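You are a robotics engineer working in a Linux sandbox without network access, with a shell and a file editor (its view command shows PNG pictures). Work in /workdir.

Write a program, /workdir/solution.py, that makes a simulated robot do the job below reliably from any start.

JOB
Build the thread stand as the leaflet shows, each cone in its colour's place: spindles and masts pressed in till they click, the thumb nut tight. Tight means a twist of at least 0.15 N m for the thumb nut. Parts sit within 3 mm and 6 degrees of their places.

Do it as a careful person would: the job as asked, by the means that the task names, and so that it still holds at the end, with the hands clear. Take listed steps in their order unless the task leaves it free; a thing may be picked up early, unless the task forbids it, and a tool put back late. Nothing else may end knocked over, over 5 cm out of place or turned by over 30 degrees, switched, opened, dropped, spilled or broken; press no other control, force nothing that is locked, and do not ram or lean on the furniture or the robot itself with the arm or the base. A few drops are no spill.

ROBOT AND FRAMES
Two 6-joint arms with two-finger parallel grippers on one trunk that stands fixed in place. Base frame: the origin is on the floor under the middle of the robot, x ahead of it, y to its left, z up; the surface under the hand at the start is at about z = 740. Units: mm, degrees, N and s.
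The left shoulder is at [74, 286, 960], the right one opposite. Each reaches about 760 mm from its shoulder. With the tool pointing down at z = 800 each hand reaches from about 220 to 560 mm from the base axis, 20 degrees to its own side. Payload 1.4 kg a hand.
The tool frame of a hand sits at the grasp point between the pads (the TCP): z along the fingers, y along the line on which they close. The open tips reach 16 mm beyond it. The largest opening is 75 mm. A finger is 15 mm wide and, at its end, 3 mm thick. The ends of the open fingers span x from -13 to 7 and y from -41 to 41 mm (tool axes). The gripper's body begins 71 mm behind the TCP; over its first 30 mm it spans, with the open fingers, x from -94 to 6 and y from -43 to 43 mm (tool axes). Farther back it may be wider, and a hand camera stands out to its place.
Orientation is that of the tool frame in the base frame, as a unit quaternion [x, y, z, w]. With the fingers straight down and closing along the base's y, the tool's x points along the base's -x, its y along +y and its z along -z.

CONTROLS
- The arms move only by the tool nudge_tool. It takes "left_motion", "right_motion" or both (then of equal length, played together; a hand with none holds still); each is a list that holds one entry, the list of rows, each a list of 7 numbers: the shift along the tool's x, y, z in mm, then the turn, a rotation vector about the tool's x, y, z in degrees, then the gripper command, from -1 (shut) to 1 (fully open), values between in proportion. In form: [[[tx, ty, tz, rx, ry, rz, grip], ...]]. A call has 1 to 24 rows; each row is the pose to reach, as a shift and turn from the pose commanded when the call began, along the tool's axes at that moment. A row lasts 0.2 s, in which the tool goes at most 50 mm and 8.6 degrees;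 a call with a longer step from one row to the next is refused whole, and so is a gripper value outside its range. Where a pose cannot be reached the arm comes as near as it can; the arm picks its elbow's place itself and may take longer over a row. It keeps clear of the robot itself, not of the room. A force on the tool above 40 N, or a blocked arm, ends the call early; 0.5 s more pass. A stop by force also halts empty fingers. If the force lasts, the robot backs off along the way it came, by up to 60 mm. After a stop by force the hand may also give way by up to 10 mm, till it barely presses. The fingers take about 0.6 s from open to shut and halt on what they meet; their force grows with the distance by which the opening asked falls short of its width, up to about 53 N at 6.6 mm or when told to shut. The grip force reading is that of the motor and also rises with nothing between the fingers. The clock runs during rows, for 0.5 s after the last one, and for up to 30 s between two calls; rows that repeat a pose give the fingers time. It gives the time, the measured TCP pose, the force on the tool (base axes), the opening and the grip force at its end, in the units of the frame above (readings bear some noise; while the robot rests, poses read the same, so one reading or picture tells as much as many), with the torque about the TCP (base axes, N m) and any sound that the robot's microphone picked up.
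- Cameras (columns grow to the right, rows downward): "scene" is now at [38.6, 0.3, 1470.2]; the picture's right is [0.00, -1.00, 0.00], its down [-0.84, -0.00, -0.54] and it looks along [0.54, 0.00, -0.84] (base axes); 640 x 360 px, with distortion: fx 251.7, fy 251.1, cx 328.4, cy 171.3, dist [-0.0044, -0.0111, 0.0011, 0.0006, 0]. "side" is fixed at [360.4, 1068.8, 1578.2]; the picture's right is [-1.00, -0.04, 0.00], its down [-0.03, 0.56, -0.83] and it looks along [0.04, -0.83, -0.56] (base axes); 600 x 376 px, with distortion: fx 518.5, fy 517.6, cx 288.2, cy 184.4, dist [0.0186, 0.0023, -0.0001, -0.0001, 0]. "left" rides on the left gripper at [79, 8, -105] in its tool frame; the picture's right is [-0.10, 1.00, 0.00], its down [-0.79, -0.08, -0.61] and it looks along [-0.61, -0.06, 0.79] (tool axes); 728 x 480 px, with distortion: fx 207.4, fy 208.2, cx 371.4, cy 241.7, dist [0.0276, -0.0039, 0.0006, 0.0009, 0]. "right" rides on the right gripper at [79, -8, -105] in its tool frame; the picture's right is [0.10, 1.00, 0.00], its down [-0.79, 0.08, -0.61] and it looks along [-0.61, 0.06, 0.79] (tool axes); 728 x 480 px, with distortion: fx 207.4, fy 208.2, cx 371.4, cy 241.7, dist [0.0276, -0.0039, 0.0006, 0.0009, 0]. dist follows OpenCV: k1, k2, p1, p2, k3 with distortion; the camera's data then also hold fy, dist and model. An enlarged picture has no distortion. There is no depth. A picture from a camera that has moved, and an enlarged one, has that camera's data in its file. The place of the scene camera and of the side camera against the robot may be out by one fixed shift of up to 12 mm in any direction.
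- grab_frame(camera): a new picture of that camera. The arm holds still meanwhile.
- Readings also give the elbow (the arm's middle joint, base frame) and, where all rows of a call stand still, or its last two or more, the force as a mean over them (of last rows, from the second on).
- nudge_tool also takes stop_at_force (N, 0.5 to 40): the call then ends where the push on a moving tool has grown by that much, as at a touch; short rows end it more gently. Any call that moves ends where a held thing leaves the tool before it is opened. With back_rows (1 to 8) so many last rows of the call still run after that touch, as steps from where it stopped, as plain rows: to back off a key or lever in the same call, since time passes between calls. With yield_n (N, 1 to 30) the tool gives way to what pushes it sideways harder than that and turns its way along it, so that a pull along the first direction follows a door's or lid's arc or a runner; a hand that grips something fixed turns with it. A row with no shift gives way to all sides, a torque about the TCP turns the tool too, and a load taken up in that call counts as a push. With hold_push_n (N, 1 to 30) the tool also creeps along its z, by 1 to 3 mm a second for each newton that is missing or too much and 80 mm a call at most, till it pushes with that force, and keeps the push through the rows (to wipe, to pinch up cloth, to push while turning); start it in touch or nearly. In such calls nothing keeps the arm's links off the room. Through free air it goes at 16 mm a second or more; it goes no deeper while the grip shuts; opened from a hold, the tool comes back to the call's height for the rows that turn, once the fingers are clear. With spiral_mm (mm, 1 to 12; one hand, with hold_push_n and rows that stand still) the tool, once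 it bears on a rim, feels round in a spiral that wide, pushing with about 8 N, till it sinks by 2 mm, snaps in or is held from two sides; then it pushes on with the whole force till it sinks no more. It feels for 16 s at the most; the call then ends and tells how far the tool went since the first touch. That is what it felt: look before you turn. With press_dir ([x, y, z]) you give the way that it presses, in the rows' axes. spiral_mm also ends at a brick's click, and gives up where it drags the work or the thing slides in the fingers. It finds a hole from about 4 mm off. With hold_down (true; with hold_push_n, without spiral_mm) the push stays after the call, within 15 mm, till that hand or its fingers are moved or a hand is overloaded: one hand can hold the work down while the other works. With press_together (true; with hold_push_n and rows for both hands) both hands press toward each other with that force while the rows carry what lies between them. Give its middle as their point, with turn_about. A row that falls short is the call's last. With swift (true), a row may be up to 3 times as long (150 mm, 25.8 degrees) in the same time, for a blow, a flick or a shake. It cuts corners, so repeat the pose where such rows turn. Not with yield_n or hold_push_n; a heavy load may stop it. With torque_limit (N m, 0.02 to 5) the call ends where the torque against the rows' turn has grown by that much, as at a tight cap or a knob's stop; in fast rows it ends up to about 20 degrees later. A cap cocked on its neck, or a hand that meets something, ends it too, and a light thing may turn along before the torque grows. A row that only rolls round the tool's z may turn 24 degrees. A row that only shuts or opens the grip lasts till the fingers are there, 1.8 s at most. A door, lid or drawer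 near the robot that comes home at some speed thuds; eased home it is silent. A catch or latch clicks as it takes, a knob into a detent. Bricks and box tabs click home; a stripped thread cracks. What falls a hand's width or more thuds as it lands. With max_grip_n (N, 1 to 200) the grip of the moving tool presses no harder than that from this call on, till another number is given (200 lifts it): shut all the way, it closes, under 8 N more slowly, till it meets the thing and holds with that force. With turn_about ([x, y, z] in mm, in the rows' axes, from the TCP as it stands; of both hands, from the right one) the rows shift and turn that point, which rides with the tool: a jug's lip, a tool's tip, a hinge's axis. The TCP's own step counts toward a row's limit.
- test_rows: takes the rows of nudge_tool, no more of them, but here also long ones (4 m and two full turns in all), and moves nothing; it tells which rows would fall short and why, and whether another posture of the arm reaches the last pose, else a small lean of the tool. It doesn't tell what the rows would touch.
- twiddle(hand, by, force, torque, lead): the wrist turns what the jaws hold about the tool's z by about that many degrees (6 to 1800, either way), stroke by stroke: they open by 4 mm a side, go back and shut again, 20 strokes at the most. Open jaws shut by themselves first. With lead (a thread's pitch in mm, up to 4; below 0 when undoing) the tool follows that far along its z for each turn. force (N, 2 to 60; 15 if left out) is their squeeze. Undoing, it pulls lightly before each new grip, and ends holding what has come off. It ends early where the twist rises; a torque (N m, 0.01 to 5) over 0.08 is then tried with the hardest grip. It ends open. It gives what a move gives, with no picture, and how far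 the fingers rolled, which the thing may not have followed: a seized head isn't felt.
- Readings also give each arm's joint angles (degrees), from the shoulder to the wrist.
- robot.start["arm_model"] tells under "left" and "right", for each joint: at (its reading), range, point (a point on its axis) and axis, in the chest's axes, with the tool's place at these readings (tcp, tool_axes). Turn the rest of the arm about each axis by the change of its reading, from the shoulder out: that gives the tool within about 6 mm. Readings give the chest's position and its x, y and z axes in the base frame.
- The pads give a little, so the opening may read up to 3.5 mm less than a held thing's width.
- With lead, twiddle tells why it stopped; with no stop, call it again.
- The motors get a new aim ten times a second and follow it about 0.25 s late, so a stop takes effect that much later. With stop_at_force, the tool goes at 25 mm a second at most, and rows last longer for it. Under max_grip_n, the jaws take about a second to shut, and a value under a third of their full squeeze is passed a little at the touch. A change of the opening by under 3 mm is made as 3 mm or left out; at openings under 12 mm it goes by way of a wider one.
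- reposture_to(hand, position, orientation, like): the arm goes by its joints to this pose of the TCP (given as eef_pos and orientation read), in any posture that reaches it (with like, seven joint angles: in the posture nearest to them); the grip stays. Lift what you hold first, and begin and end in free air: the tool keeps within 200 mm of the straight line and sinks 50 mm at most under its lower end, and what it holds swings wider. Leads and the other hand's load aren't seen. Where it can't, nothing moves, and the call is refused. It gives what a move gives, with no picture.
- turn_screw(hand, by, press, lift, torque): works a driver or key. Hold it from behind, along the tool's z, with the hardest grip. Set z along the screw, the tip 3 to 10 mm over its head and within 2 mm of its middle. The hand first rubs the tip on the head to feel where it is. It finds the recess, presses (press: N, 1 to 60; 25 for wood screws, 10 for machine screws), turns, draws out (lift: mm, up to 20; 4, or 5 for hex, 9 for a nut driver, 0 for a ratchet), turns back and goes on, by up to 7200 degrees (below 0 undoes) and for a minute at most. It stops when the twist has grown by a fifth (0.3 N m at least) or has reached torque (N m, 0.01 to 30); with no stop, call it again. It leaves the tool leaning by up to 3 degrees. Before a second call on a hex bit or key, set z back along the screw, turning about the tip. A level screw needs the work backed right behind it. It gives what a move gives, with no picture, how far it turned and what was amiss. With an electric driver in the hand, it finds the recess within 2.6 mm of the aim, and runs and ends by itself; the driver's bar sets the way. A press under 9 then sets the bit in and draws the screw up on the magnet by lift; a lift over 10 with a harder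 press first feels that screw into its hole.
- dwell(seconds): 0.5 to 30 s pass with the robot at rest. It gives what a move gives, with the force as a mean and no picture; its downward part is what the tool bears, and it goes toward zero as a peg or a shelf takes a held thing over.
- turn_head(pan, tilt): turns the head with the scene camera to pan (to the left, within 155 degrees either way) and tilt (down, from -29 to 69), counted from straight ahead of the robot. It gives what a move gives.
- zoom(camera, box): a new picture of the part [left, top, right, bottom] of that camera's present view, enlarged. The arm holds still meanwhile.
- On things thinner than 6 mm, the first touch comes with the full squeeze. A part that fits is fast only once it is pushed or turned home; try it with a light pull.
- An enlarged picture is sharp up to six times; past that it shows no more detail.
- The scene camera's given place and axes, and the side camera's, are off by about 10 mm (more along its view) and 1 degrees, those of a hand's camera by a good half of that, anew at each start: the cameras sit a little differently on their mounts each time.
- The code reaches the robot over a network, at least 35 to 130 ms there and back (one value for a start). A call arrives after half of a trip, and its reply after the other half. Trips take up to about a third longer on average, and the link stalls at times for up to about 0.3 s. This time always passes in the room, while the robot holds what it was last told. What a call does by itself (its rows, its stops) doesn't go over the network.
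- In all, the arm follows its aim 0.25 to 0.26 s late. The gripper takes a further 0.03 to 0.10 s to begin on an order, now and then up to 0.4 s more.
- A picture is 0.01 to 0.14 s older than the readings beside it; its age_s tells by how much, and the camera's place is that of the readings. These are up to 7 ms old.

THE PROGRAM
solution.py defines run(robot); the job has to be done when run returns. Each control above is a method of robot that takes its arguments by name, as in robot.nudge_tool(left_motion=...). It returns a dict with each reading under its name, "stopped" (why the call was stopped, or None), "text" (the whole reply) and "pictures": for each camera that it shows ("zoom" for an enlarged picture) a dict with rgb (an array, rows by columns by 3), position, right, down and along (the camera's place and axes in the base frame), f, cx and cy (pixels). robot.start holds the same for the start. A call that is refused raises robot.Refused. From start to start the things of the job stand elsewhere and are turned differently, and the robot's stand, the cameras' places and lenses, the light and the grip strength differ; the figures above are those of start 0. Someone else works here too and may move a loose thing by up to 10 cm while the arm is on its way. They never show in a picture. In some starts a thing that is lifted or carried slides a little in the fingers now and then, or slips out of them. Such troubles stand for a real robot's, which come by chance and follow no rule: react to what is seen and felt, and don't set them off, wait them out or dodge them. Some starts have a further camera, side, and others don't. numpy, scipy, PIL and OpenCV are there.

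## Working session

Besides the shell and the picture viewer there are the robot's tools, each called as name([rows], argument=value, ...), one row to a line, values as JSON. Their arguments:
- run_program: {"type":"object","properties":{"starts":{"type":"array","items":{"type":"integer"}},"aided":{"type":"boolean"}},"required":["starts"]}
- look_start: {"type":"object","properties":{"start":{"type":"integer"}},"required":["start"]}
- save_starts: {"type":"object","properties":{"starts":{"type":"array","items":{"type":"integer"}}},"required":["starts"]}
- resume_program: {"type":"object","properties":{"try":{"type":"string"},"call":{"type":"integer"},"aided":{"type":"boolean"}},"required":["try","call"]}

Start 0 reads:
time: 0.0
left_eef_pos: [265.5, 61.1, 971.0]
left_orientation: [0.002, 1.0, -0.002, -0.002]
left_ft_force: [-0.1, 0.6, -0.2]
left_torque: [0.02, 0.01, 0.01]
left_finger_gap: 75.0
left_grip_force: 0.0
left_joint angles: [43.6, 16.1, 0.0, 88.2, 75.6, 89.7, 43.5]
left_elbow: [127.0, 236.0, 1214.1]
right_eef_pos: [334.7, -208.7, 970.5]
right_orientation: [0.0, 1.0, 0.002, -0.002]
right_ft_force: [1.4, 0.7, 0.8]
right_torque: [-0.03, 0.01, -0.01]
right_finger_gap: 75.0
right_grip_force: 0.0
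right_joint angles: [15.9, 13.1, 0.0, 92.1, 74.9, 89.8, 15.9]
right_elbow: [137.2, -277.9, 1216.9]
chest position: [0.1, -0.0, 960.1]
chest axes: [[1.0, 0.0, 0.0], [0.0, 1.0, 0.0], [0.0, 0.0, 1.0]]
head pan, tilt: [0.2, 57.2]
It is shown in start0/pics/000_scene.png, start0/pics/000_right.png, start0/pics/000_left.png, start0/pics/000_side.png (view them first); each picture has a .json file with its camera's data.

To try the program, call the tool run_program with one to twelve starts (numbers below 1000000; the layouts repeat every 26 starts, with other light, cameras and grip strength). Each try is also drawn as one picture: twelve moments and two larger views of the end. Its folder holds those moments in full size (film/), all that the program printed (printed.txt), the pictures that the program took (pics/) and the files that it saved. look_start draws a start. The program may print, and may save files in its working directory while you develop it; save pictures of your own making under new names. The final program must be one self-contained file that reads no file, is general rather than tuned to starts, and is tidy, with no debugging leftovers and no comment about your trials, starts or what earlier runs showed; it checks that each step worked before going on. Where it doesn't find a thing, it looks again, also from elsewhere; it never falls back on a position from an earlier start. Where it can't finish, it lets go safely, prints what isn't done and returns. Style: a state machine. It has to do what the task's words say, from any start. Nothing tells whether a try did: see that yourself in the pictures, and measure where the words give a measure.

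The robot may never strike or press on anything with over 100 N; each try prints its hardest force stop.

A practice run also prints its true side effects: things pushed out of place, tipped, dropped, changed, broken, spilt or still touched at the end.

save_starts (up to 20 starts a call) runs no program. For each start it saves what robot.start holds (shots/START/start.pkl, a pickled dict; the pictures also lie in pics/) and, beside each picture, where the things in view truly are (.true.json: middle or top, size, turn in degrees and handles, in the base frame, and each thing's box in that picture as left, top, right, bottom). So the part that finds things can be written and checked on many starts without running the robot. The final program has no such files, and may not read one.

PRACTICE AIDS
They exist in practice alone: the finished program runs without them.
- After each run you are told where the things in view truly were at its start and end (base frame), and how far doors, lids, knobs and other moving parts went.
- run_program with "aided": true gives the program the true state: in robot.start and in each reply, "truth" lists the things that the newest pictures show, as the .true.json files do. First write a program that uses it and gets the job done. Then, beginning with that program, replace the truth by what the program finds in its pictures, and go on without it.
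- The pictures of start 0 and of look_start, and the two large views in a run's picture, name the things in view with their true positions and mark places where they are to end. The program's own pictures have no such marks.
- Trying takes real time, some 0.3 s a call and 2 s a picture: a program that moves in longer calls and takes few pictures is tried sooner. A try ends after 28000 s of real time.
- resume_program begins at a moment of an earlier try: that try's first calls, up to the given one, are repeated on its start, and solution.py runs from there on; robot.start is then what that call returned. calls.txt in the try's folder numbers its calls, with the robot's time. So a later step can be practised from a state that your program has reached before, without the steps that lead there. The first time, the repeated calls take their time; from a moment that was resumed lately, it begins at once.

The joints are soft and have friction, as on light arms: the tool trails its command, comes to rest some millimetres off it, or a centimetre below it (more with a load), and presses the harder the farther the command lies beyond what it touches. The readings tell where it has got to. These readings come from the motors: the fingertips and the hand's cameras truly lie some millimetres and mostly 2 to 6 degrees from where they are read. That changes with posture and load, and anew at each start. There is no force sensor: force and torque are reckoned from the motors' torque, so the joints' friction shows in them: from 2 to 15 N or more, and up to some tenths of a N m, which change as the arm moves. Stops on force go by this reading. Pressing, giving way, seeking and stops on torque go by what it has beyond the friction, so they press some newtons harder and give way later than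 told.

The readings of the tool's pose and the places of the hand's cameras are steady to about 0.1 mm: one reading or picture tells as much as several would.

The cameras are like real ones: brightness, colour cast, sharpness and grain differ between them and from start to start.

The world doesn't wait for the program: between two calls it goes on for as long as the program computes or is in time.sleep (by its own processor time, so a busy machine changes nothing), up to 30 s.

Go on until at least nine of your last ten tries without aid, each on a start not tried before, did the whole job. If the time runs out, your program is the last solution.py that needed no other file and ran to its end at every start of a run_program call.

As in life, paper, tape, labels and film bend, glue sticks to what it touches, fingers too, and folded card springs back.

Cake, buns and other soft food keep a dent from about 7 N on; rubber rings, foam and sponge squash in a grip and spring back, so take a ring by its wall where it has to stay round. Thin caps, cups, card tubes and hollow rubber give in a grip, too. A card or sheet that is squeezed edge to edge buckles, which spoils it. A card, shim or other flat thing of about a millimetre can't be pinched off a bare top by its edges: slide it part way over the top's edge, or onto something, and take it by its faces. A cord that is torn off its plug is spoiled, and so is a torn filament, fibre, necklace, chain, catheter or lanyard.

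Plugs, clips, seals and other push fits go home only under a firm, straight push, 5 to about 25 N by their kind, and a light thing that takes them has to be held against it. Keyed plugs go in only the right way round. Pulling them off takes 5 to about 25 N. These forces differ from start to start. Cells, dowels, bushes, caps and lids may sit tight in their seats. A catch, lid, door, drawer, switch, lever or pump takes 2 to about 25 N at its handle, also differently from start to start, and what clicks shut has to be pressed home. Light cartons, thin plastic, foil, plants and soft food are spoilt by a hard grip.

```bash
cd /workdir; ls -laR . | head -50; nproc; free -g; python3 -V; pip list 2>/dev/null | head -50
```

```text
.:
total 16
drwxr-xr-x  4 agent agent 4096 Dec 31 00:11 .
drwxr-xr-x 22 root  root  4096 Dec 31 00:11 ..
drwxr-xr-x  2 agent agent 4096 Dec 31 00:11 pics
drwxr-xr-x  3 agent agent 4096 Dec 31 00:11 start0

./pics:
total 8
drwxr-xr-x 2 agent agent 4096 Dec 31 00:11 .
drwxr-xr-x 4 agent agent 4096 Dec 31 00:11 ..

./start0:
total 12
drwxr-xr-x 3 agent agent 4096 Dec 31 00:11 .
drwxr-xr-x 4 agent agent 4096 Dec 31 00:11 ..
drwxr-xr-x 2 agent agent 4096 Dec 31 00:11 pics

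./start0/pics:
total 1520
drwxr-xr-x 2 agent agent   4096 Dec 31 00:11 .
drwxr-xr-x 3 agent agent   4096 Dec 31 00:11 ..
-rw-r--r-- 1 agent agent    275 Jan  1  1970 000_left.json
-rw-r--r-- 1 agent agent 466215 Jan  1  1970 000_left.png
-rw-r--r-- 1 agent agent    274 Jan  1  1970 000_right.json
-rw-r--r-- 1 agent agent 411434 Jan  1  1970 000_right.png
-rw-r--r-- 1 agent agent    268 Jan  1  1970 000_scene.json
-rw-r--r-- 1 agent agent 345686 Jan  1  1970 000_scene.png
-rw-r--r-- 1 agent agent    276 Jan  1  1970 000_side.json
-rw-r--r-- 1 agent agent 303060 Jan  1  1970 000_side.png
2
               total        used        free      shared  buff/cache   available
Mem:               3           0           3           0           0           3
Swap:              0           0           0
Python 3.13.15
```

View /workdir/start0/pics/000_scene.png

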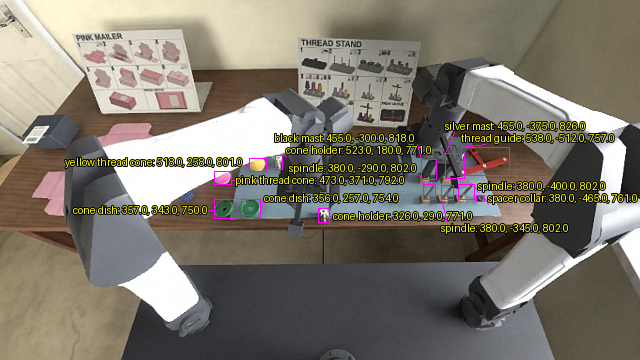

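View /workdir/start0/pics/000_right.png

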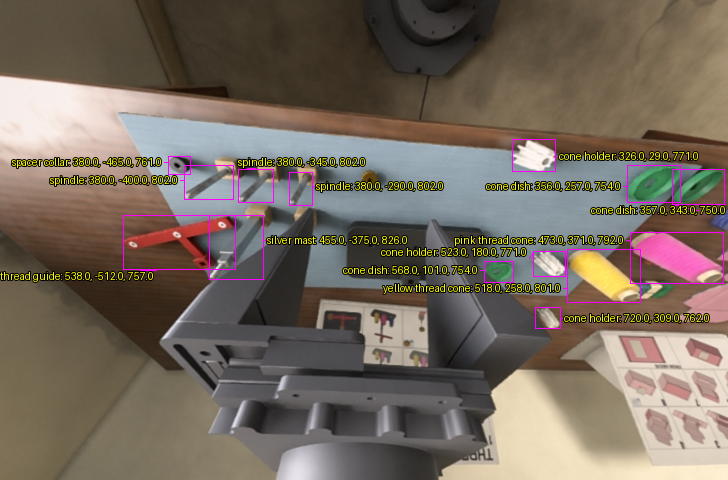

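View /workdir/start0/pics/000_left.png

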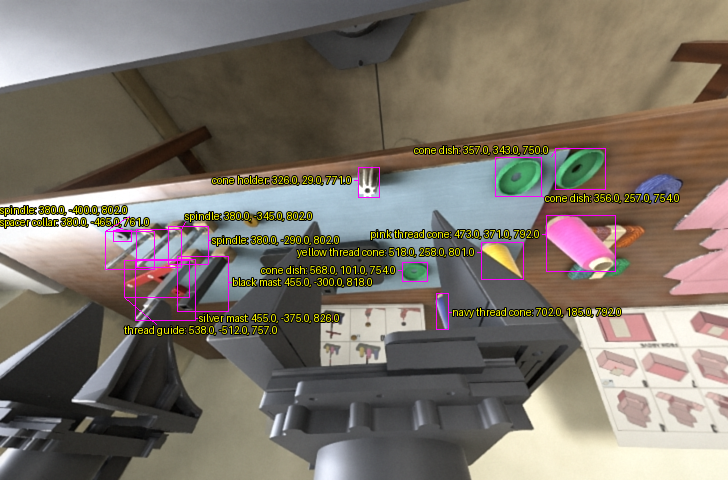

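View /workdir/start0/pics/000_side.png

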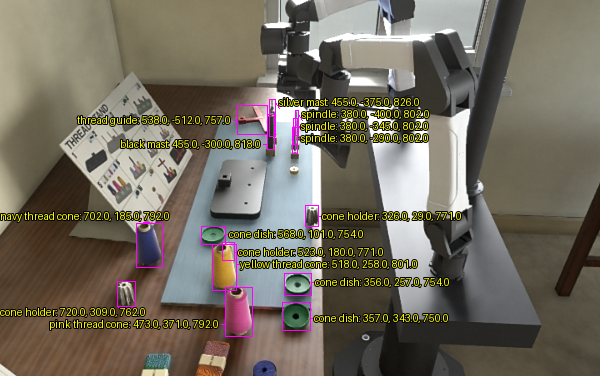

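save_starts(starts=[0,1,2,3,4,5,6,7,8,9,10,11,12,13,14,15,16,17,18,19])

```text
shots/0: start.pkl, pics/000_scene.true.json, pics/000_right.true.json, pics/000_left.true.json, pics/000_side.true.json
shots/1: start.pkl, pics/000_scene.true.json, pics/000_right.true.json, pics/000_left.true.json, pics/000_side.true.json
shots/2: start.pkl, pics/000_scene.true.json, pics/000_right.true.json, pics/000_left.true.json, pics/000_side.true.json
shots/3: start.pkl, pics/000_scene.true.json, pics/000_right.true.json, pics/000_left.true.json, pics/000_side.true.json
shots/4: start.pkl, pics/000_scene.true.json, pics/000_right.true.json, pics/000_left.true.json, pics/000_side.true.json
shots/5: start.pkl, pics/000_scene.true.json, pics/000_right.true.json, pics/000_left.true.json, pics/000_side.true.json
shots/6: start.pkl, pics/000_scene.true.json, pics/000_right.true.json, pics/000_left.true.json, pics/000_side.true.json
shots/7: start.pkl, pics/000_scene.true.json, pics/000_right.true.json, pics/000_left.true.json, pics/000_side.true.json
shots/8: start.pkl, pics/000_scene.true.json, pics/000_right.true.json, pics/000_left.true.json, pics/000_side.true.json
shots/9: start.pkl, pics/000_scene.true.json, pics/000_right.true.json, pics/000_left.true.json, pics/000_side.true.json
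shots/10: start.pkl, pics/000_scene.true.json, pics/000_right.true.json, pics/000_left.true.json, pics/000_side.true.json
shots/11: start.pkl, pics/000_scene.true.json, pics/000_right.true.json, pics/000_left.true.json, pics/000_side.true.json
shots/12: start.pkl, pics/000_scene.true.json, pics/000_right.true.json, pics/000_left.true.json, pics/000_side.true.json
shots/13: start.pkl, pics/000_scene.true.json, pics/000_right.true.json, pics/000_left.true.json, pics/000_side.true.json
shots/14: start.pkl, pics/000_scene.true.json, pics/000_right.true.json, pics/000_left.true.json, pics/000_side.true.json
shots/15: start.pkl, pics/000_scene.true.json, pics/000_right.true.json, pics/000_left.true.json, pics/000_side.true.json
shots/16: start.pkl, pics/000_scene.true.json, pics/000_right.true.json, pics/000_left.true.json, pics/000_side.true.json
shots/17: start.pkl, pics/000_scene.true.json, pics/000_right.true.json, pics/000_left.true.json, pics/000_side.true.json
shots/18: start.pkl, pics/000_scene.true.json, pics/000_right.true.json, pics/000_left.true.json, pics/000_side.true.json
shots/19: start.pkl, pics/000_scene.true.json, pics/000_right.true.json, pics/000_left.true.json, pics/000_side.true.json
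```

save_starts(starts=[20,21,22,23,24,25,26,27,28,29,30,31,32,33,34,35,36,37,38,39])

```text
shots/20: start.pkl, pics/000_scene.true.json, pics/000_right.true.json, pics/000_left.true.json, pics/000_side.true.json
shots/21: start.pkl, pics/000_scene.true.json, pics/000_right.true.json, pics/000_left.true.json, pics/000_side.true.json
shots/22: start.pkl, pics/000_scene.true.json, pics/000_right.true.json, pics/000_left.true.json, pics/000_side.true.json
shots/23: start.pkl, pics/000_scene.true.json, pics/000_right.true.json, pics/000_left.true.json, pics/000_side.true.json
shots/24: start.pkl, pics/000_scene.true.json, pics/000_right.true.json, pics/000_left.true.json, pics/000_side.true.json
shots/25: start.pkl, pics/000_scene.true.json, pics/000_right.true.json, pics/000_left.true.json, pics/000_side.true.json
shots/26: start.pkl, pics/000_scene.true.json, pics/000_right.true.json, pics/000_left.true.json, pics/000_side.true.json
shots/27: start.pkl, pics/000_scene.true.json, pics/000_right.true.json, pics/000_left.true.json, pics/000_side.true.json
shots/28: start.pkl, pics/000_scene.true.json, pics/000_right.true.json, pics/000_left.true.json, pics/000_side.true.json
shots/29: start.pkl, pics/000_scene.true.json, pics/000_right.true.json, pics/000_left.true.json, pics/000_side.true.json
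shots/30: start.pkl, pics/000_scene.true.json, pics/000_right.true.json, pics/000_left.true.json, pics/000_side.true.json
shots/31: start.pkl, pics/000_scene.true.json, pics/000_right.true.json, pics/000_left.true.json, pics/000_side.true.json
shots/32: start.pkl, pics/000_scene.true.json, pics/000_right.true.json, pics/000_left.true.json, pics/000_side.true.json
shots/33: start.pkl, pics/000_scene.true.json, pics/000_right.true.json, pics/000_left.true.json, pics/000_side.true.json
shots/34: start.pkl, pics/000_scene.true.json, pics/000_right.true.json, pics/000_left.true.json, pics/000_side.true.json
shots/35: start.pkl, pics/000_scene.true.json, pics/000_right.true.json, pics/000_left.true.json, pics/000_side.true.json
shots/36: start.pkl, pics/000_scene.true.json, pics/000_right.true.json, pics/000_left.true.json, pics/000_side.true.json
shots/37: start.pkl, pics/000_scene.true.json, pics/000_right.true.json, pics/000_left.true.json, pics/000_side.true.json
shots/38: start.pkl, pics/000_scene.true.json, pics/000_right.true.json, pics/000_left.true.json, pics/000_side.true.json
shots/39: start.pkl, pics/000_scene.true.json, pics/000_right.true.json, pics/000_left.true.json, pics/000_side.true.json
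```

```bash
cd /workdir; ls shots/0 shots/0/pics; cat shots/0/pics/000_side.true.json; python3 -c "
import pickle
d=pickle.load(open('shots/0/start.pkl','rb'))
for k,v in d.items():
    if k=='pictures':
        for c,p in v.items(): print(c,{a:(b if a!='rgb' else b.shape) for a,b in p.items()})
    else: print(k,v)
"
```

```text
shots/0:
pics
start.pkl

shots/0/pics:
000_left.json
000_left.png
000_left.true.json
000_right.json
000_right.png
000_right.true.json
000_scene.json
000_scene.png
000_scene.true.json
000_side.json
000_side.png
000_side.true.json
{"time_s": 0.0, "things": [{"name": "cone dish", "centre": [357.0, 343.0, 750.0], "size": [58.0, 58.0, 11.0], "yaw": -169.0, "tilt": 10, "foot_top_z": [739.0, 762.0], "box": [282, 302, 310, 330]}, {"name": "cone holder", "centre": [326.0, 29.0, 771.0], "size": [34.0, 34.0, 45.0], "yaw": 15.0, "tilt": 0, "foot_top_z": [749.0, 794.0], "box": [305, 205, 318, 226]}, {"name": "navy thread cone", "centre": [702.0, 185.0, 792.0], "size": [54.0, 54.0, 105.0], "yaw": 54.0, "tilt": 0, "foot_top_z": [740.0, 845.0], "box": [136, 223, 162, 267]}, {"name": "cone dish", "centre": [568.0, 101.0, 754.0], "size": [58.0, 58.0, 11.0], "yaw": -35.0, "tilt": 0, "foot_top_z": [749.0, 760.0], "box": [201, 226, 225, 244]}, {"name": "cone holder", "centre": [720.0, 309.0, 762.0], "size": [34.0, 34.0, 45.0], "yaw": 75.0, "tilt": 0, "foot_top_z": [740.0, 785.0], "box": [117, 281, 135, 306]}, {"name": "pink thread cone", "centre": [473.0, 371.0, 792.0], "size": [54.0, 54.0, 105.0], "yaw": 176.0, "tilt": 0, "foot_top_z": [740.0, 845.0], "box": [225, 287, 252, 336]}, {"name": "cone dish", "centre": [356.0, 257.0, 754.0], "size": [58.0, 58.0, 11.0], "yaw": 5.0, "tilt": 0, "foot_top_z": [749.0, 760.0], "box": [284, 273, 311, 295]}, {"name": "cone holder",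 "centre": [523.0, 180.0, 771.0], "size": [34.0, 34.0, 45.0], "yaw": 39.0, "tilt": 0, "foot_top_z": [749.0, 794.0], "box": [222, 242, 234, 260]}, {"name": "yellow thread cone", "centre": [518.0, 258.0, 801.0], "size": [54.0, 54.0, 105.0], "yaw": -105.0, "tilt": 0, "foot_top_z": [749.0, 854.0], "box": [212, 244, 236, 290]}, {"name": "thread guide", "centre": [538.0, -512.0, 757.0], "size": [196.0, 88.0, 16.0], "yaw": -72.0, "tilt": 0, "foot_top_z": [749.0, 765.0], "box": [237, 105, 267, 134]}, {"name": "spacer collar", "centre": [380.0, -465.0, 761.0], "size": [22.0, 22.0, 8.0], "yaw": -90.0, "tilt": 0, "foot_top_z": [757.0, 765.0]}, {"name": "spindle", "centre": [380.0, -290.0, 802.0], "size": [14.0, 14.0, 99.0], "yaw": -90.0, "tilt": 0, "foot_top_z": [753.0, 852.0], "box": [292, 127, 297, 153]}, {"name": "spindle", "centre": [380.0, -345.0, 802.0], "size": [14.0, 14.0, 99.0], "yaw": -90.0, "tilt": 0, "foot_top_z": [753.0, 852.0], "box": [293, 118, 297, 144]}, {"name": "spindle", "centre": [380.0, -400.0, 802.0], "size": [14.0, 14.0, 99.0], "yaw": -90.0, "tilt": 0, "foot_top_z": [753.0, 852.0], "box": [295, 110, 298, 135]}, {"name": "black mast", "centre": [455.0, -300.0, 818.0], "size": [18.0, 18.0, 132.0], "yaw": -90.0, "tilt": 0, "foot_top_z": [752.0, 884.0], "box": [267, 114, 274, 149]}, {"name": "silver mast", "centre": [455.0, -375.0, 826.0], "size": [16.0, 16.0, 148.0], "yaw": -90.0, "tilt": 0, "foot_top_z": [752.0, 900.0], "box": [269, 99, 275, 136]}]}stopped None
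text time: 0.0
left_eef_pos: [265.5, 61.1, 971.0]
left_orientation: [0.002, 1.0, -0.002, -0.002]
left_ft_force: [-0.1, 0.6, -0.2]
left_torque: [0.02, 0.01, 0.01]
left_finger_gap: 75.0
left_grip_force: 0.0
left_joint angles: [43.6, 16.1, 0.0, 88.2, 75.6, 89.7, 43.5]
left_elbow: [127.0, 236.0, 1214.1]
right_eef_pos: [334.7, -208.7, 970.5]
right_orientation: [0.0, 1.0, 0.002, -0.002]
right_ft_force: [1.4, 0.7, 0.8]
right_torque: [-0.03, 0.01, -0.01]
right_finger_gap: 75.0
right_grip_force: 0.0
right_joint angles: [15.9, 13.1, 0.0, 92.1, 74.9, 89.8, 15.9]
right_elbow: [137.2, -277.9, 1216.9]
chest position: [0.1, -0.0, 960.1]
chest axes: [[1.0, 0.0, 0.0], [0.0, 1.0, 0.0], [0.0, 0.0, 1.0]]
head pan, tilt: [0.2, 57.2]
time 0.0
left_eef_pos [265.5, 61.1, 971.0]
left_orientation [0.002, 1.0, -0.002, -0.002]
left_ft_force [-0.1, 0.6, -0.2]
left_torque [0.02, 0.01, 0.01]
left_finger_gap 75.0
left_grip_force 0.0
left_joint angles [43.6, 16.1, 0.0, 88.2, 75.6, 89.7, 43.5]
left_elbow [127.0, 236.0, 1214.1]
right_eef_pos [334.7, -208.7, 970.5]
right_orientation [0.0, 1.0, 0.002, -0.002]
right_ft_force [1.4, 0.7, 0.8]
right_torque [-0.03, 0.01, -0.01]
right_finger_gap 75.0
right_grip_force 0.0
right_joint angles [15.9, 13.1, 0.0, 92.1, 74.9, 89.8, 15.9]
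right_elbow [137.2, -277.9, 1216.9]
chest position [0.1, -0.0, 960.1]
chest axes [[1.0, 0.0, 0.0], [0.0, 1.0, 0.0], [0.0, 0.0, 1.0]]
head pan, tilt [0.2, 57.2]
scene {'position': array([3.8600e+01, 3.0000e-01, 1.4702e+03]), 'right': array([ 0.0036, -1.    ,  0.    ]), 'down': array([-0.8401, -0.003 , -0.5424]), 'along': array([ 0.5424,  0.0019, -0.8401]), 'f': 251.7, 'cx': 328.4, 'cy': 171.3, 'fy': 251.1, 'dist': array([-0.0044, -0.0111,  0.0011,  0.0006,  0.    ]), 'model': 'radial', 'age_s': 0.093, 'rgb': (360, 640, 3)}
right {'position': array([ 254.9, -215.4, 1075.4]), 'right': array([-0.0966,  0.9953,  0.0035]), 'down': array([0.7896, 0.0745, 0.6091]), 'along': array([ 0.6061,  0.0617, -0.793 ]), 'f': 207.4, 'cx': 371.4, 'cy': 241.7, 'fy': 208.2, 'dist': array([ 0.0276, -0.0039,  0.0006,  0.0009,  0.    ]), 'model': 'radial', 'age_s': 0.106, 'rgb': (480, 728, 3)}
left {'position': array([ 186.8,   68.8, 1076.1]), 'right': array([ 0.1011,  0.9949, -0.0045]), 'down': array([ 0.7888, -0.0774,  0.6099]), 'along': array([ 0.6063, -0.0652, -0.7926]), 'f': 207.4, 'cx': 371.4, 'cy': 241.7, 'fy': 208.2, 'dist': array([ 0.0276, -0.0039,  0.0006,  0.0009,  0.    ]), 'model': 'radial', 'age_s': 0.104, 'rgb': (480, 728, 3)}
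side {'position': array([ 360.4, 1068.8, 1578.2]), 'right': array([-0.999 , -0.0446,  0.    ]), 'down': array([-0.0251,  0.5614, -0.8272]), 'along': array([ 0.0369, -0.8264, -0.5619]), 'f': 518.5, 'cx': 288.2, 'cy': 184.4, 'fy': 517.6, 'dist': array([ 0.0186,  0.0023, -0.0001, -0.0001,  0.    ]), 'model': 'radial', 'age_s': 0.083, 'rgb': (376, 600, 3)}
arm_model {'left': {'at': [43.64, 16.09, 0.0, 88.24, 75.64, 89.73, 43.45], 'range': [[-148.0, 173.0], [-88.0, 118.0], [0.0, 0.0], [2.0, 175.0], [-88.0, 88.0], [2.0, 178.0], [-118.0, 118.0]], 'point': [[60.0, 300.0, -40.9], [74.5, 286.2, 0.0], [74.5, 286.2, 0.0], [127.4, 235.7, 253.7], [309.9, 61.6, 251.2], [338.6, 34.4, 177.2], [309.9, 61.5, 141.9]], 'axis': [[0.0, 0.0, -1.0], [0.6901, 0.7237, 0.0], [0.0, 0.0, 0.0], [0.6901, 0.7237, 0.0], [0.6901, 0.7237, 0.0], [0.7237, -0.6901, 0.0006], [0.0029, 0.0038, 1.0]], 'slides': [False, False, False, False, False, False, False], 'tcp': [265.5, 61.1, 11.0], 'tool_axes': [[-1.0, 0.0033, 0.0028], [0.0033, 1.0, -0.0038], [-0.0029, -0.0038, -1.0]]}, 'right': {'at': [15.86, 13.1, 0.0, 92.13, 74.88, 89.76, 15.9], 'range': [[-148.0, 173.0], [-88.0, 118.0], [0.0, 0.0], [2.0, 175.0], [-88.0, 88.0], [2.0, 178.0], [-118.0, 118.0]], 'point': [[60.0, -300.0, -40.9], [79.2, -294.5, 0.0], [79.2, -294.5, 0.0], [136.8, -278.2, 257.1], [379.3, -209.2, 250.6], [417.2, -198.5, 176.6], [379.1, -209.2, 141.3]], 'axis': [[0.0, 0.0, 1.0], [-0.2733, 0.9619, 0.0], [0.0, 0.0, 0.0], [-0.2733, 0.9619, 0.0], [-0.2733, 0.9619, 0.0], [-0.9619, -0.2733, 0.002], [-0.0031, 0.0035, -1.0]], 'slides': [False, False, False, False, False, False, False], 'tcp': [334.7, -208.7, 10.5], 'tool_axes': [[-1.0, 0.0006, 0.0031], [0.0007, 1.0, 0.0035], [-0.0031, 0.0035, -1.0]]}}
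```

```bash
cd /workdir; cat > truth.py <<'E'
import json,glob,sys
def truth(s):
    T={}
    for f in glob.glob(f'shots/{s}/pics/*.true.json'):
        d=json.load(open(f))
        for t in d['things']:
            T[(t['name'],tuple(t.get('centre',t.get('top',[0]))))]=t
    return T
if __name__=='__main__':
  for s in sys.argv[1:]:
    print('==',s)
    for k,t in sorted(truth(s).items()):
        print('  ',{a:b for a,b in t.items() if a!='box'})
E
python3 truth.py 0 1 2 3 4 | sed "s/'//g"
```

```text
== 0
   {name: black mast, centre: [455.0, -300.0, 818.0], size: [18.0, 18.0, 132.0], yaw: -90.0, tilt: 0, foot_top_z: [752.0, 884.0]}
   {name: cone dish, centre: [356.0, 257.0, 754.0], size: [58.0, 58.0, 11.0], yaw: 5.0, tilt: 0, foot_top_z: [749.0, 760.0]}
   {name: cone dish, centre: [357.0, 343.0, 750.0], size: [58.0, 58.0, 11.0], yaw: -169.0, tilt: 10, foot_top_z: [739.0, 762.0]}
   {name: cone dish, centre: [568.0, 101.0, 754.0], size: [58.0, 58.0, 11.0], yaw: -35.0, tilt: 0, foot_top_z: [749.0, 760.0]}
   {name: cone holder, centre: [326.0, 29.0, 771.0], size: [34.0, 34.0, 45.0], yaw: 15.0, tilt: 0, foot_top_z: [749.0, 794.0]}
   {name: cone holder, centre: [523.0, 180.0, 771.0], size: [34.0, 34.0, 45.0], yaw: 39.0, tilt: 0, foot_top_z: [749.0, 794.0]}
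   {name: cone holder, centre: [720.0, 309.0, 762.0], size: [34.0, 34.0, 45.0], yaw: 75.0, tilt: 0, foot_top_z: [740.0, 785.0]}
   {name: navy thread cone, centre: [702.0, 185.0, 792.0], size: [54.0, 54.0, 105.0], yaw: 54.0, tilt: 0, foot_top_z: [740.0, 845.0]}
   {name: pink thread cone, centre: [473.0, 371.0, 792.0], size: [54.0, 54.0, 105.0], yaw: 176.0, tilt: 0, foot_top_z: [740.0, 845.0]}
   {name: silver mast, centre: [455.0, -375.0, 826.0], size: [16.0, 16.0, 148.0], yaw: -90.0, tilt: 0, foot_top_z: [752.0, 900.0]}
   {name: spacer collar, centre: [380.0, -465.0, 761.0], size: [22.0, 22.0, 8.0], yaw: -90.0, tilt: 0, foot_top_z: [757.0, 765.0]}
   {name: spindle, centre: [380.0, -400.0, 802.0], size: [14.0, 14.0, 99.0], yaw: -90.0, tilt: 0, foot_top_z: [753.0, 852.0]}
   {name: spindle, centre: [380.0, -345.0, 802.0], size: [14.0, 14.0, 99.0], yaw: -90.0, tilt: 0, foot_top_z: [753.0, 852.0]}
   {name: spindle, centre: [380.0, -290.0, 802.0], size: [14.0, 14.0, 99.0], yaw: -90.0, tilt: 0, foot_top_z: [753.0, 852.0]}
   {name: thread guide, centre: [538.0, -512.0, 757.0], size: [196.0, 88.0, 16.0], yaw: -72.0, tilt: 0, foot_top_z: [749.0, 765.0]}
   {name: yellow thread cone, centre: [518.0, 258.0, 801.0], size: [54.0, 54.0, 105.0], yaw: -105.0, tilt: 0, foot_top_z: [749.0, 854.0]}
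== 1
   {name: black mast, centre: [505.0, -200.0, 818.0], size: [18.0, 18.0, 132.0], yaw: -90.0, tilt: 0, foot_top_z: [752.0, 884.0]}
   {name: cone dish, centre: [450.0, -99.0, 754.0], size: [58.0, 58.0, 11.0], yaw: 82.0, tilt: 0, foot_top_z: [749.0, 760.0]}
   {name: cone dish, centre: [503.0, 395.0, 754.0], size: [58.0, 58.0, 11.0], yaw: 61.0, tilt: 0, foot_top_z: [749.0, 760.0]}
   {name: cone dish, centre: [712.0, 342.0, 751.0], size: [58.0, 58.0, 11.0], yaw: -7.0, tilt: 12, foot_top_z: [739.0, 763.0]}
   {name: cone holder, centre: [410.0, 318.0, 771.0], size: [34.0, 34.0, 45.0], yaw: -15.0, tilt: 0, foot_top_z: [749.0, 794.0]}
   {name: cone holder, centre: [420.0, 400.0, 771.0], size: [34.0, 34.0, 45.0], yaw: 134.0, tilt: 0, foot_top_z: [749.0, 794.0]}
   {name: cone holder, centre: [514.0, 306.0, 771.0], size: [34.0, 34.0, 45.0], yaw: -113.0, tilt: 0, foot_top_z: [749.0, 794.0]}
   {name: navy thread cone, centre: [676.0, 207.0, 801.0], size: [54.0, 54.0, 105.0], yaw: 72.0, tilt: 0, foot_top_z: [749.0, 854.0]}
   {name: pink thread cone, centre: [411.0, 186.0, 801.0], size: [54.0, 54.0, 105.0], yaw: -107.0, tilt: 0, foot_top_z: [749.0, 854.0]}
   {name: silver mast, centre: [505.0, -275.0, 826.0], size: [16.0, 16.0, 148.0], yaw: -90.0, tilt: 0, foot_top_z: [752.0, 900.0]}
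   {name: spacer collar, centre: [430.0, -365.0, 761.0], size: [22.0, 22.0, 8.0], yaw: -90.0, tilt: 0, foot_top_z: [757.0, 765.0]}
   {name: spindle, centre: [430.0, -300.0, 802.0], size: [14.0, 14.0, 99.0], yaw: -90.0, tilt: 0, foot_top_z: [753.0, 852.0]}
   {name: spindle, centre: [430.0, -245.0, 802.0], size: [14.0, 14.0, 99.0], yaw: -90.0, tilt: 0, foot_top_z: [753.0, 852.0]}
   {name: spindle, centre: [430.0, -190.0, 802.0], size: [14.0, 14.0, 99.0], yaw: -90.0, tilt: 0, foot_top_z: [753.0, 852.0]}
   {name: thread guide, centre: [630.0, -341.0, 757.0], size: [196.0, 88.0, 16.0], yaw: -91.0, tilt: 0, foot_top_z: [749.0, 765.0]}
   {name: yellow thread cone, centre: [597.0, 459.0, 792.0], size: [54.0, 54.0, 105.0], yaw: -64.0, tilt: 0, foot_top_z: [740.0, 845.0]}
== 2
   {name: black mast, centre: [505.0, -150.0, 818.0], size: [18.0, 18.0, 132.0], yaw: -90.0, tilt: 0, foot_top_z: [752.0, 884.0]}
   {name: cone dish, centre: [390.0, 288.0, 754.0], size: [58.0, 58.0, 11.0], yaw: -86.0, tilt: 0, foot_top_z: [749.0, 760.0]}
   {name: cone dish, centre: [445.0, 172.0, 754.0], size: [58.0, 58.0, 11.0], yaw: 157.0, tilt: 0, foot_top_z: [749.0, 760.0]}
   {name: cone dish, centre: [688.0, 282.0, 754.0], size: [58.0, 58.0, 11.0], yaw: 2.0, tilt: 0, foot_top_z: [749.0, 760.0]}
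   {name: cone holder, centre: [430.0, -8.0, 771.0], size: [34.0, 34.0, 45.0], yaw: 71.0, tilt: 0, foot_top_z: [749.0, 794.0]}
   {name: cone holder, centre: [484.0, 398.0, 771.0], size: [34.0, 34.0, 45.0], yaw: -4.0, tilt: 0, foot_top_z: [749.0, 794.0]}
   {name: cone holder, centre: [602.0, 256.0, 771.0], size: [34.0, 34.0, 45.0], yaw: -58.0, tilt: 0, foot_top_z: [749.0, 794.0]}
   {name: navy thread cone, centre: [678.0, 447.0, 801.0], size: [54.0, 54.0, 105.0], yaw: -165.0, tilt: 0, foot_top_z: [749.0, 854.0]}
   {name: pink thread cone, centre: [425.0, 547.0, 792.0], size: [54.0, 54.0, 105.0], yaw: -156.0, tilt: 0, foot_top_z: [740.0, 845.0]}
   {name: silver mast, centre: [505.0, -225.0, 826.0], size: [16.0, 16.0, 148.0], yaw: -90.0, tilt: 0, foot_top_z: [752.0, 900.0]}
   {name: spacer collar, centre: [430.0, -315.0, 761.0], size: [22.0, 22.0, 8.0], yaw: -90.0, tilt: 0, foot_top_z: [757.0, 765.0]}
   {name: spindle, centre: [430.0, -250.0, 802.0], size: [14.0, 14.0, 99.0], yaw: -90.0, tilt: 0, foot_top_z: [753.0, 852.0]}
   {name: spindle, centre: [430.0, -195.0, 802.0], size: [14.0, 14.0, 99.0], yaw: -90.0, tilt: 0, foot_top_z: [753.0, 852.0]}
   {name: spindle, centre: [430.0, -140.0, 802.0], size: [14.0, 14.0, 99.0], yaw: -90.0, tilt: 0, foot_top_z: [753.0, 852.0]}
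   {name: thread guide, centre: [646.0, -294.0, 757.0], size: [196.0, 88.0, 16.0], yaw: 123.0, tilt: 0, foot_top_z: [749.0, 765.0]}
   {name: yellow thread cone, centre: [549.0, 513.0, 792.0], size: [54.0, 54.0, 105.0], yaw: 150.0, tilt: 0, foot_top_z: [740.0, 845.0]}
== 3
   {name: black mast, centre: [455.0, -300.0, 818.0], size: [18.0, 18.0, 132.0], yaw: -90.0, tilt: 0, foot_top_z: [752.0, 884.0]}
   {name: cone dish, centre: [354.0, 20.0, 754.0], size: [58.0, 58.0, 11.0], yaw: 109.0, tilt: 0, foot_top_z: [749.0, 760.0]}
   {name: cone dish, centre: [414.0, 379.0, 745.0], size: [58.0, 58.0, 11.0], yaw: 28.0, tilt: 0, foot_top_z: [740.0, 751.0]}
   {name: cone dish, centre: [651.0, 291.0, 753.0], size: [58.0, 58.0, 11.0], yaw: -86.0, tilt: 16, foot_top_z: [739.0, 767.0]}
   {name: cone holder, centre: [380.0, 105.0, 771.0], size: [34.0, 34.0, 45.0], yaw: -90.0, tilt: 0, foot_top_z: [749.0, 794.0]}
   {name: cone holder, centre: [416.0, 286.0, 771.0], size: [34.0, 34.0, 45.0], yaw: 162.0, tilt: 0, foot_top_z: [749.0, 794.0]}
   {name: cone holder, centre: [702.0, 190.0, 762.0], size: [34.0, 34.0, 45.0], yaw: 65.0, tilt: 0, foot_top_z: [740.0, 785.0]}
   {name: navy thread cone, centre: [495.0, 152.0, 801.0], size: [54.0, 54.0, 105.0], yaw: 154.0, tilt: 0, foot_top_z: [749.0, 854.0]}
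   {name: pink thread cone, centre: [528.0, 354.0, 792.0], size: [54.0, 54.0, 105.0], yaw: -25.0, tilt: 0, foot_top_z: [740.0, 845.0]}
   {name: silver mast, centre: [455.0, -375.0, 826.0], size: [16.0, 16.0, 148.0], yaw: -90.0, tilt: 0, foot_top_z: [752.0, 900.0]}
   {name: spacer collar, centre: [380.0, -465.0, 761.0], size: [22.0, 22.0, 8.0], yaw: -90.0, tilt: 0, foot_top_z: [757.0, 765.0]}
   {name: spindle, centre: [380.0, -400.0, 802.0], size: [14.0, 14.0, 99.0], yaw: -90.0, tilt: 0, foot_top_z: [753.0, 852.0]}
   {name: spindle, centre: [380.0, -345.0, 802.0], size: [14.0, 14.0, 99.0], yaw: -90.0, tilt: 0, foot_top_z: [753.0, 852.0]}
   {name: spindle, centre: [380.0, -290.0, 802.0], size: [14.0, 14.0, 99.0], yaw: -90.0, tilt: 0, foot_top_z: [753.0, 852.0]}
   {name: thread guide, centre: [549.0, -355.0, 757.0], size: [196.0, 88.0, 16.0], yaw: -84.0, tilt: 0, foot_top_z: [749.0, 765.0]}
   {name: yellow thread cone, centre: [627.0, 81.0, 801.0], size: [54.0, 54.0, 105.0], yaw: 29.0, tilt: 0, foot_top_z: [749.0, 854.0]}
== 4
   {name: black mast, centre: [455.0, -250.0, 818.0], size: [18.0, 18.0, 132.0], yaw: -90.0, tilt: 0, foot_top_z: [752.0, 884.0]}
   {name: cone dish, centre: [372.0, 35.0, 754.0], size: [58.0, 58.0, 11.0], yaw: -23.0, tilt: 0, foot_top_z: [749.0, 760.0]}
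   {name: cone dish, centre: [499.0, 381.0, 752.0], size: [58.0, 58.0, 11.0], yaw: -151.0, tilt: 14, foot_top_z: [737.0, 767.0]}
   {name: cone dish, centre: [529.0, 169.0, 754.0], size: [58.0, 58.0, 11.0], yaw: -26.0, tilt: 0, foot_top_z: [749.0, 760.0]}
   {name: cone holder, centre: [379.0, 362.0, 771.0], size: [34.0, 34.0, 45.0], yaw: -172.0, tilt: 0, foot_top_z: [749.0, 794.0]}
   {name: cone holder, centre: [442.0, 242.0, 771.0], size: [34.0, 34.0, 45.0], yaw: -10.0, tilt: 0, foot_top_z: [749.0, 794.0]}
   {name: cone holder, centre: [449.0, 149.0, 771.0], size: [34.0, 34.0, 45.0], yaw: 127.0, tilt: 0, foot_top_z: [749.0, 794.0]}
   {name: navy thread cone, centre: [791.0, 197.0, 792.0], size: [54.0, 54.0, 105.0], yaw: 143.0, tilt: 0, foot_top_z: [740.0, 845.0]}
   {name: pink thread cone, centre: [632.0, 174.0, 801.0], size: [54.0, 54.0, 105.0], yaw: -99.0, tilt: 0, foot_top_z: [749.0, 854.0]}
   {name: silver mast, centre: [455.0, -325.0, 826.0], size: [16.0, 16.0, 148.0], yaw: -90.0, tilt: 0, foot_top_z: [752.0, 900.0]}
   {name: spacer collar, centre: [380.0, -415.0, 761.0], size: [22.0, 22.0, 8.0], yaw: -90.0, tilt: 0, foot_top_z: [757.0, 765.0]}
   {name: spindle, centre: [380.0, -350.0, 802.0], size: [14.0, 14.0, 99.0], yaw: -90.0, tilt: 0, foot_top_z: [753.0, 852.0]}
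   {name: spindle, centre: [380.0, -295.0, 802.0], size: [14.0, 14.0, 99.0], yaw: -90.0, tilt: 0, foot_top_z: [753.0, 852.0]}
   {name: spindle, centre: [380.0, -240.0, 802.0], size: [14.0, 14.0, 99.0], yaw: -90.0, tilt: 0, foot_top_z: [753.0, 852.0]}
   {name: thread guide, centre: [577.0, -311.0, 757.0], size: [196.0, 88.0, 16.0], yaw: 54.0, tilt: 0, foot_top_z: [749.0, 765.0]}
   {name: yellow thread cone, centre: [722.0, 366.0, 762.0], size: [54.0, 54.0, 105.0], yaw: 98.0, tilt: 95, foot_top_z: [722.0, 801.0]}
```

```bash
cd /workdir; mkdir -p tmp; python3 -c "
import cv2,numpy as np
ims=[cv2.imread(f'shots/{s}/pics/000_scene.png') for s in range(1,10)]
cv2.imwrite('tmp/m.png',np.vstack([np.hstack(ims[i*3:i*3+3]) for i in range(3)]))
"
```

```text
(no output)
```

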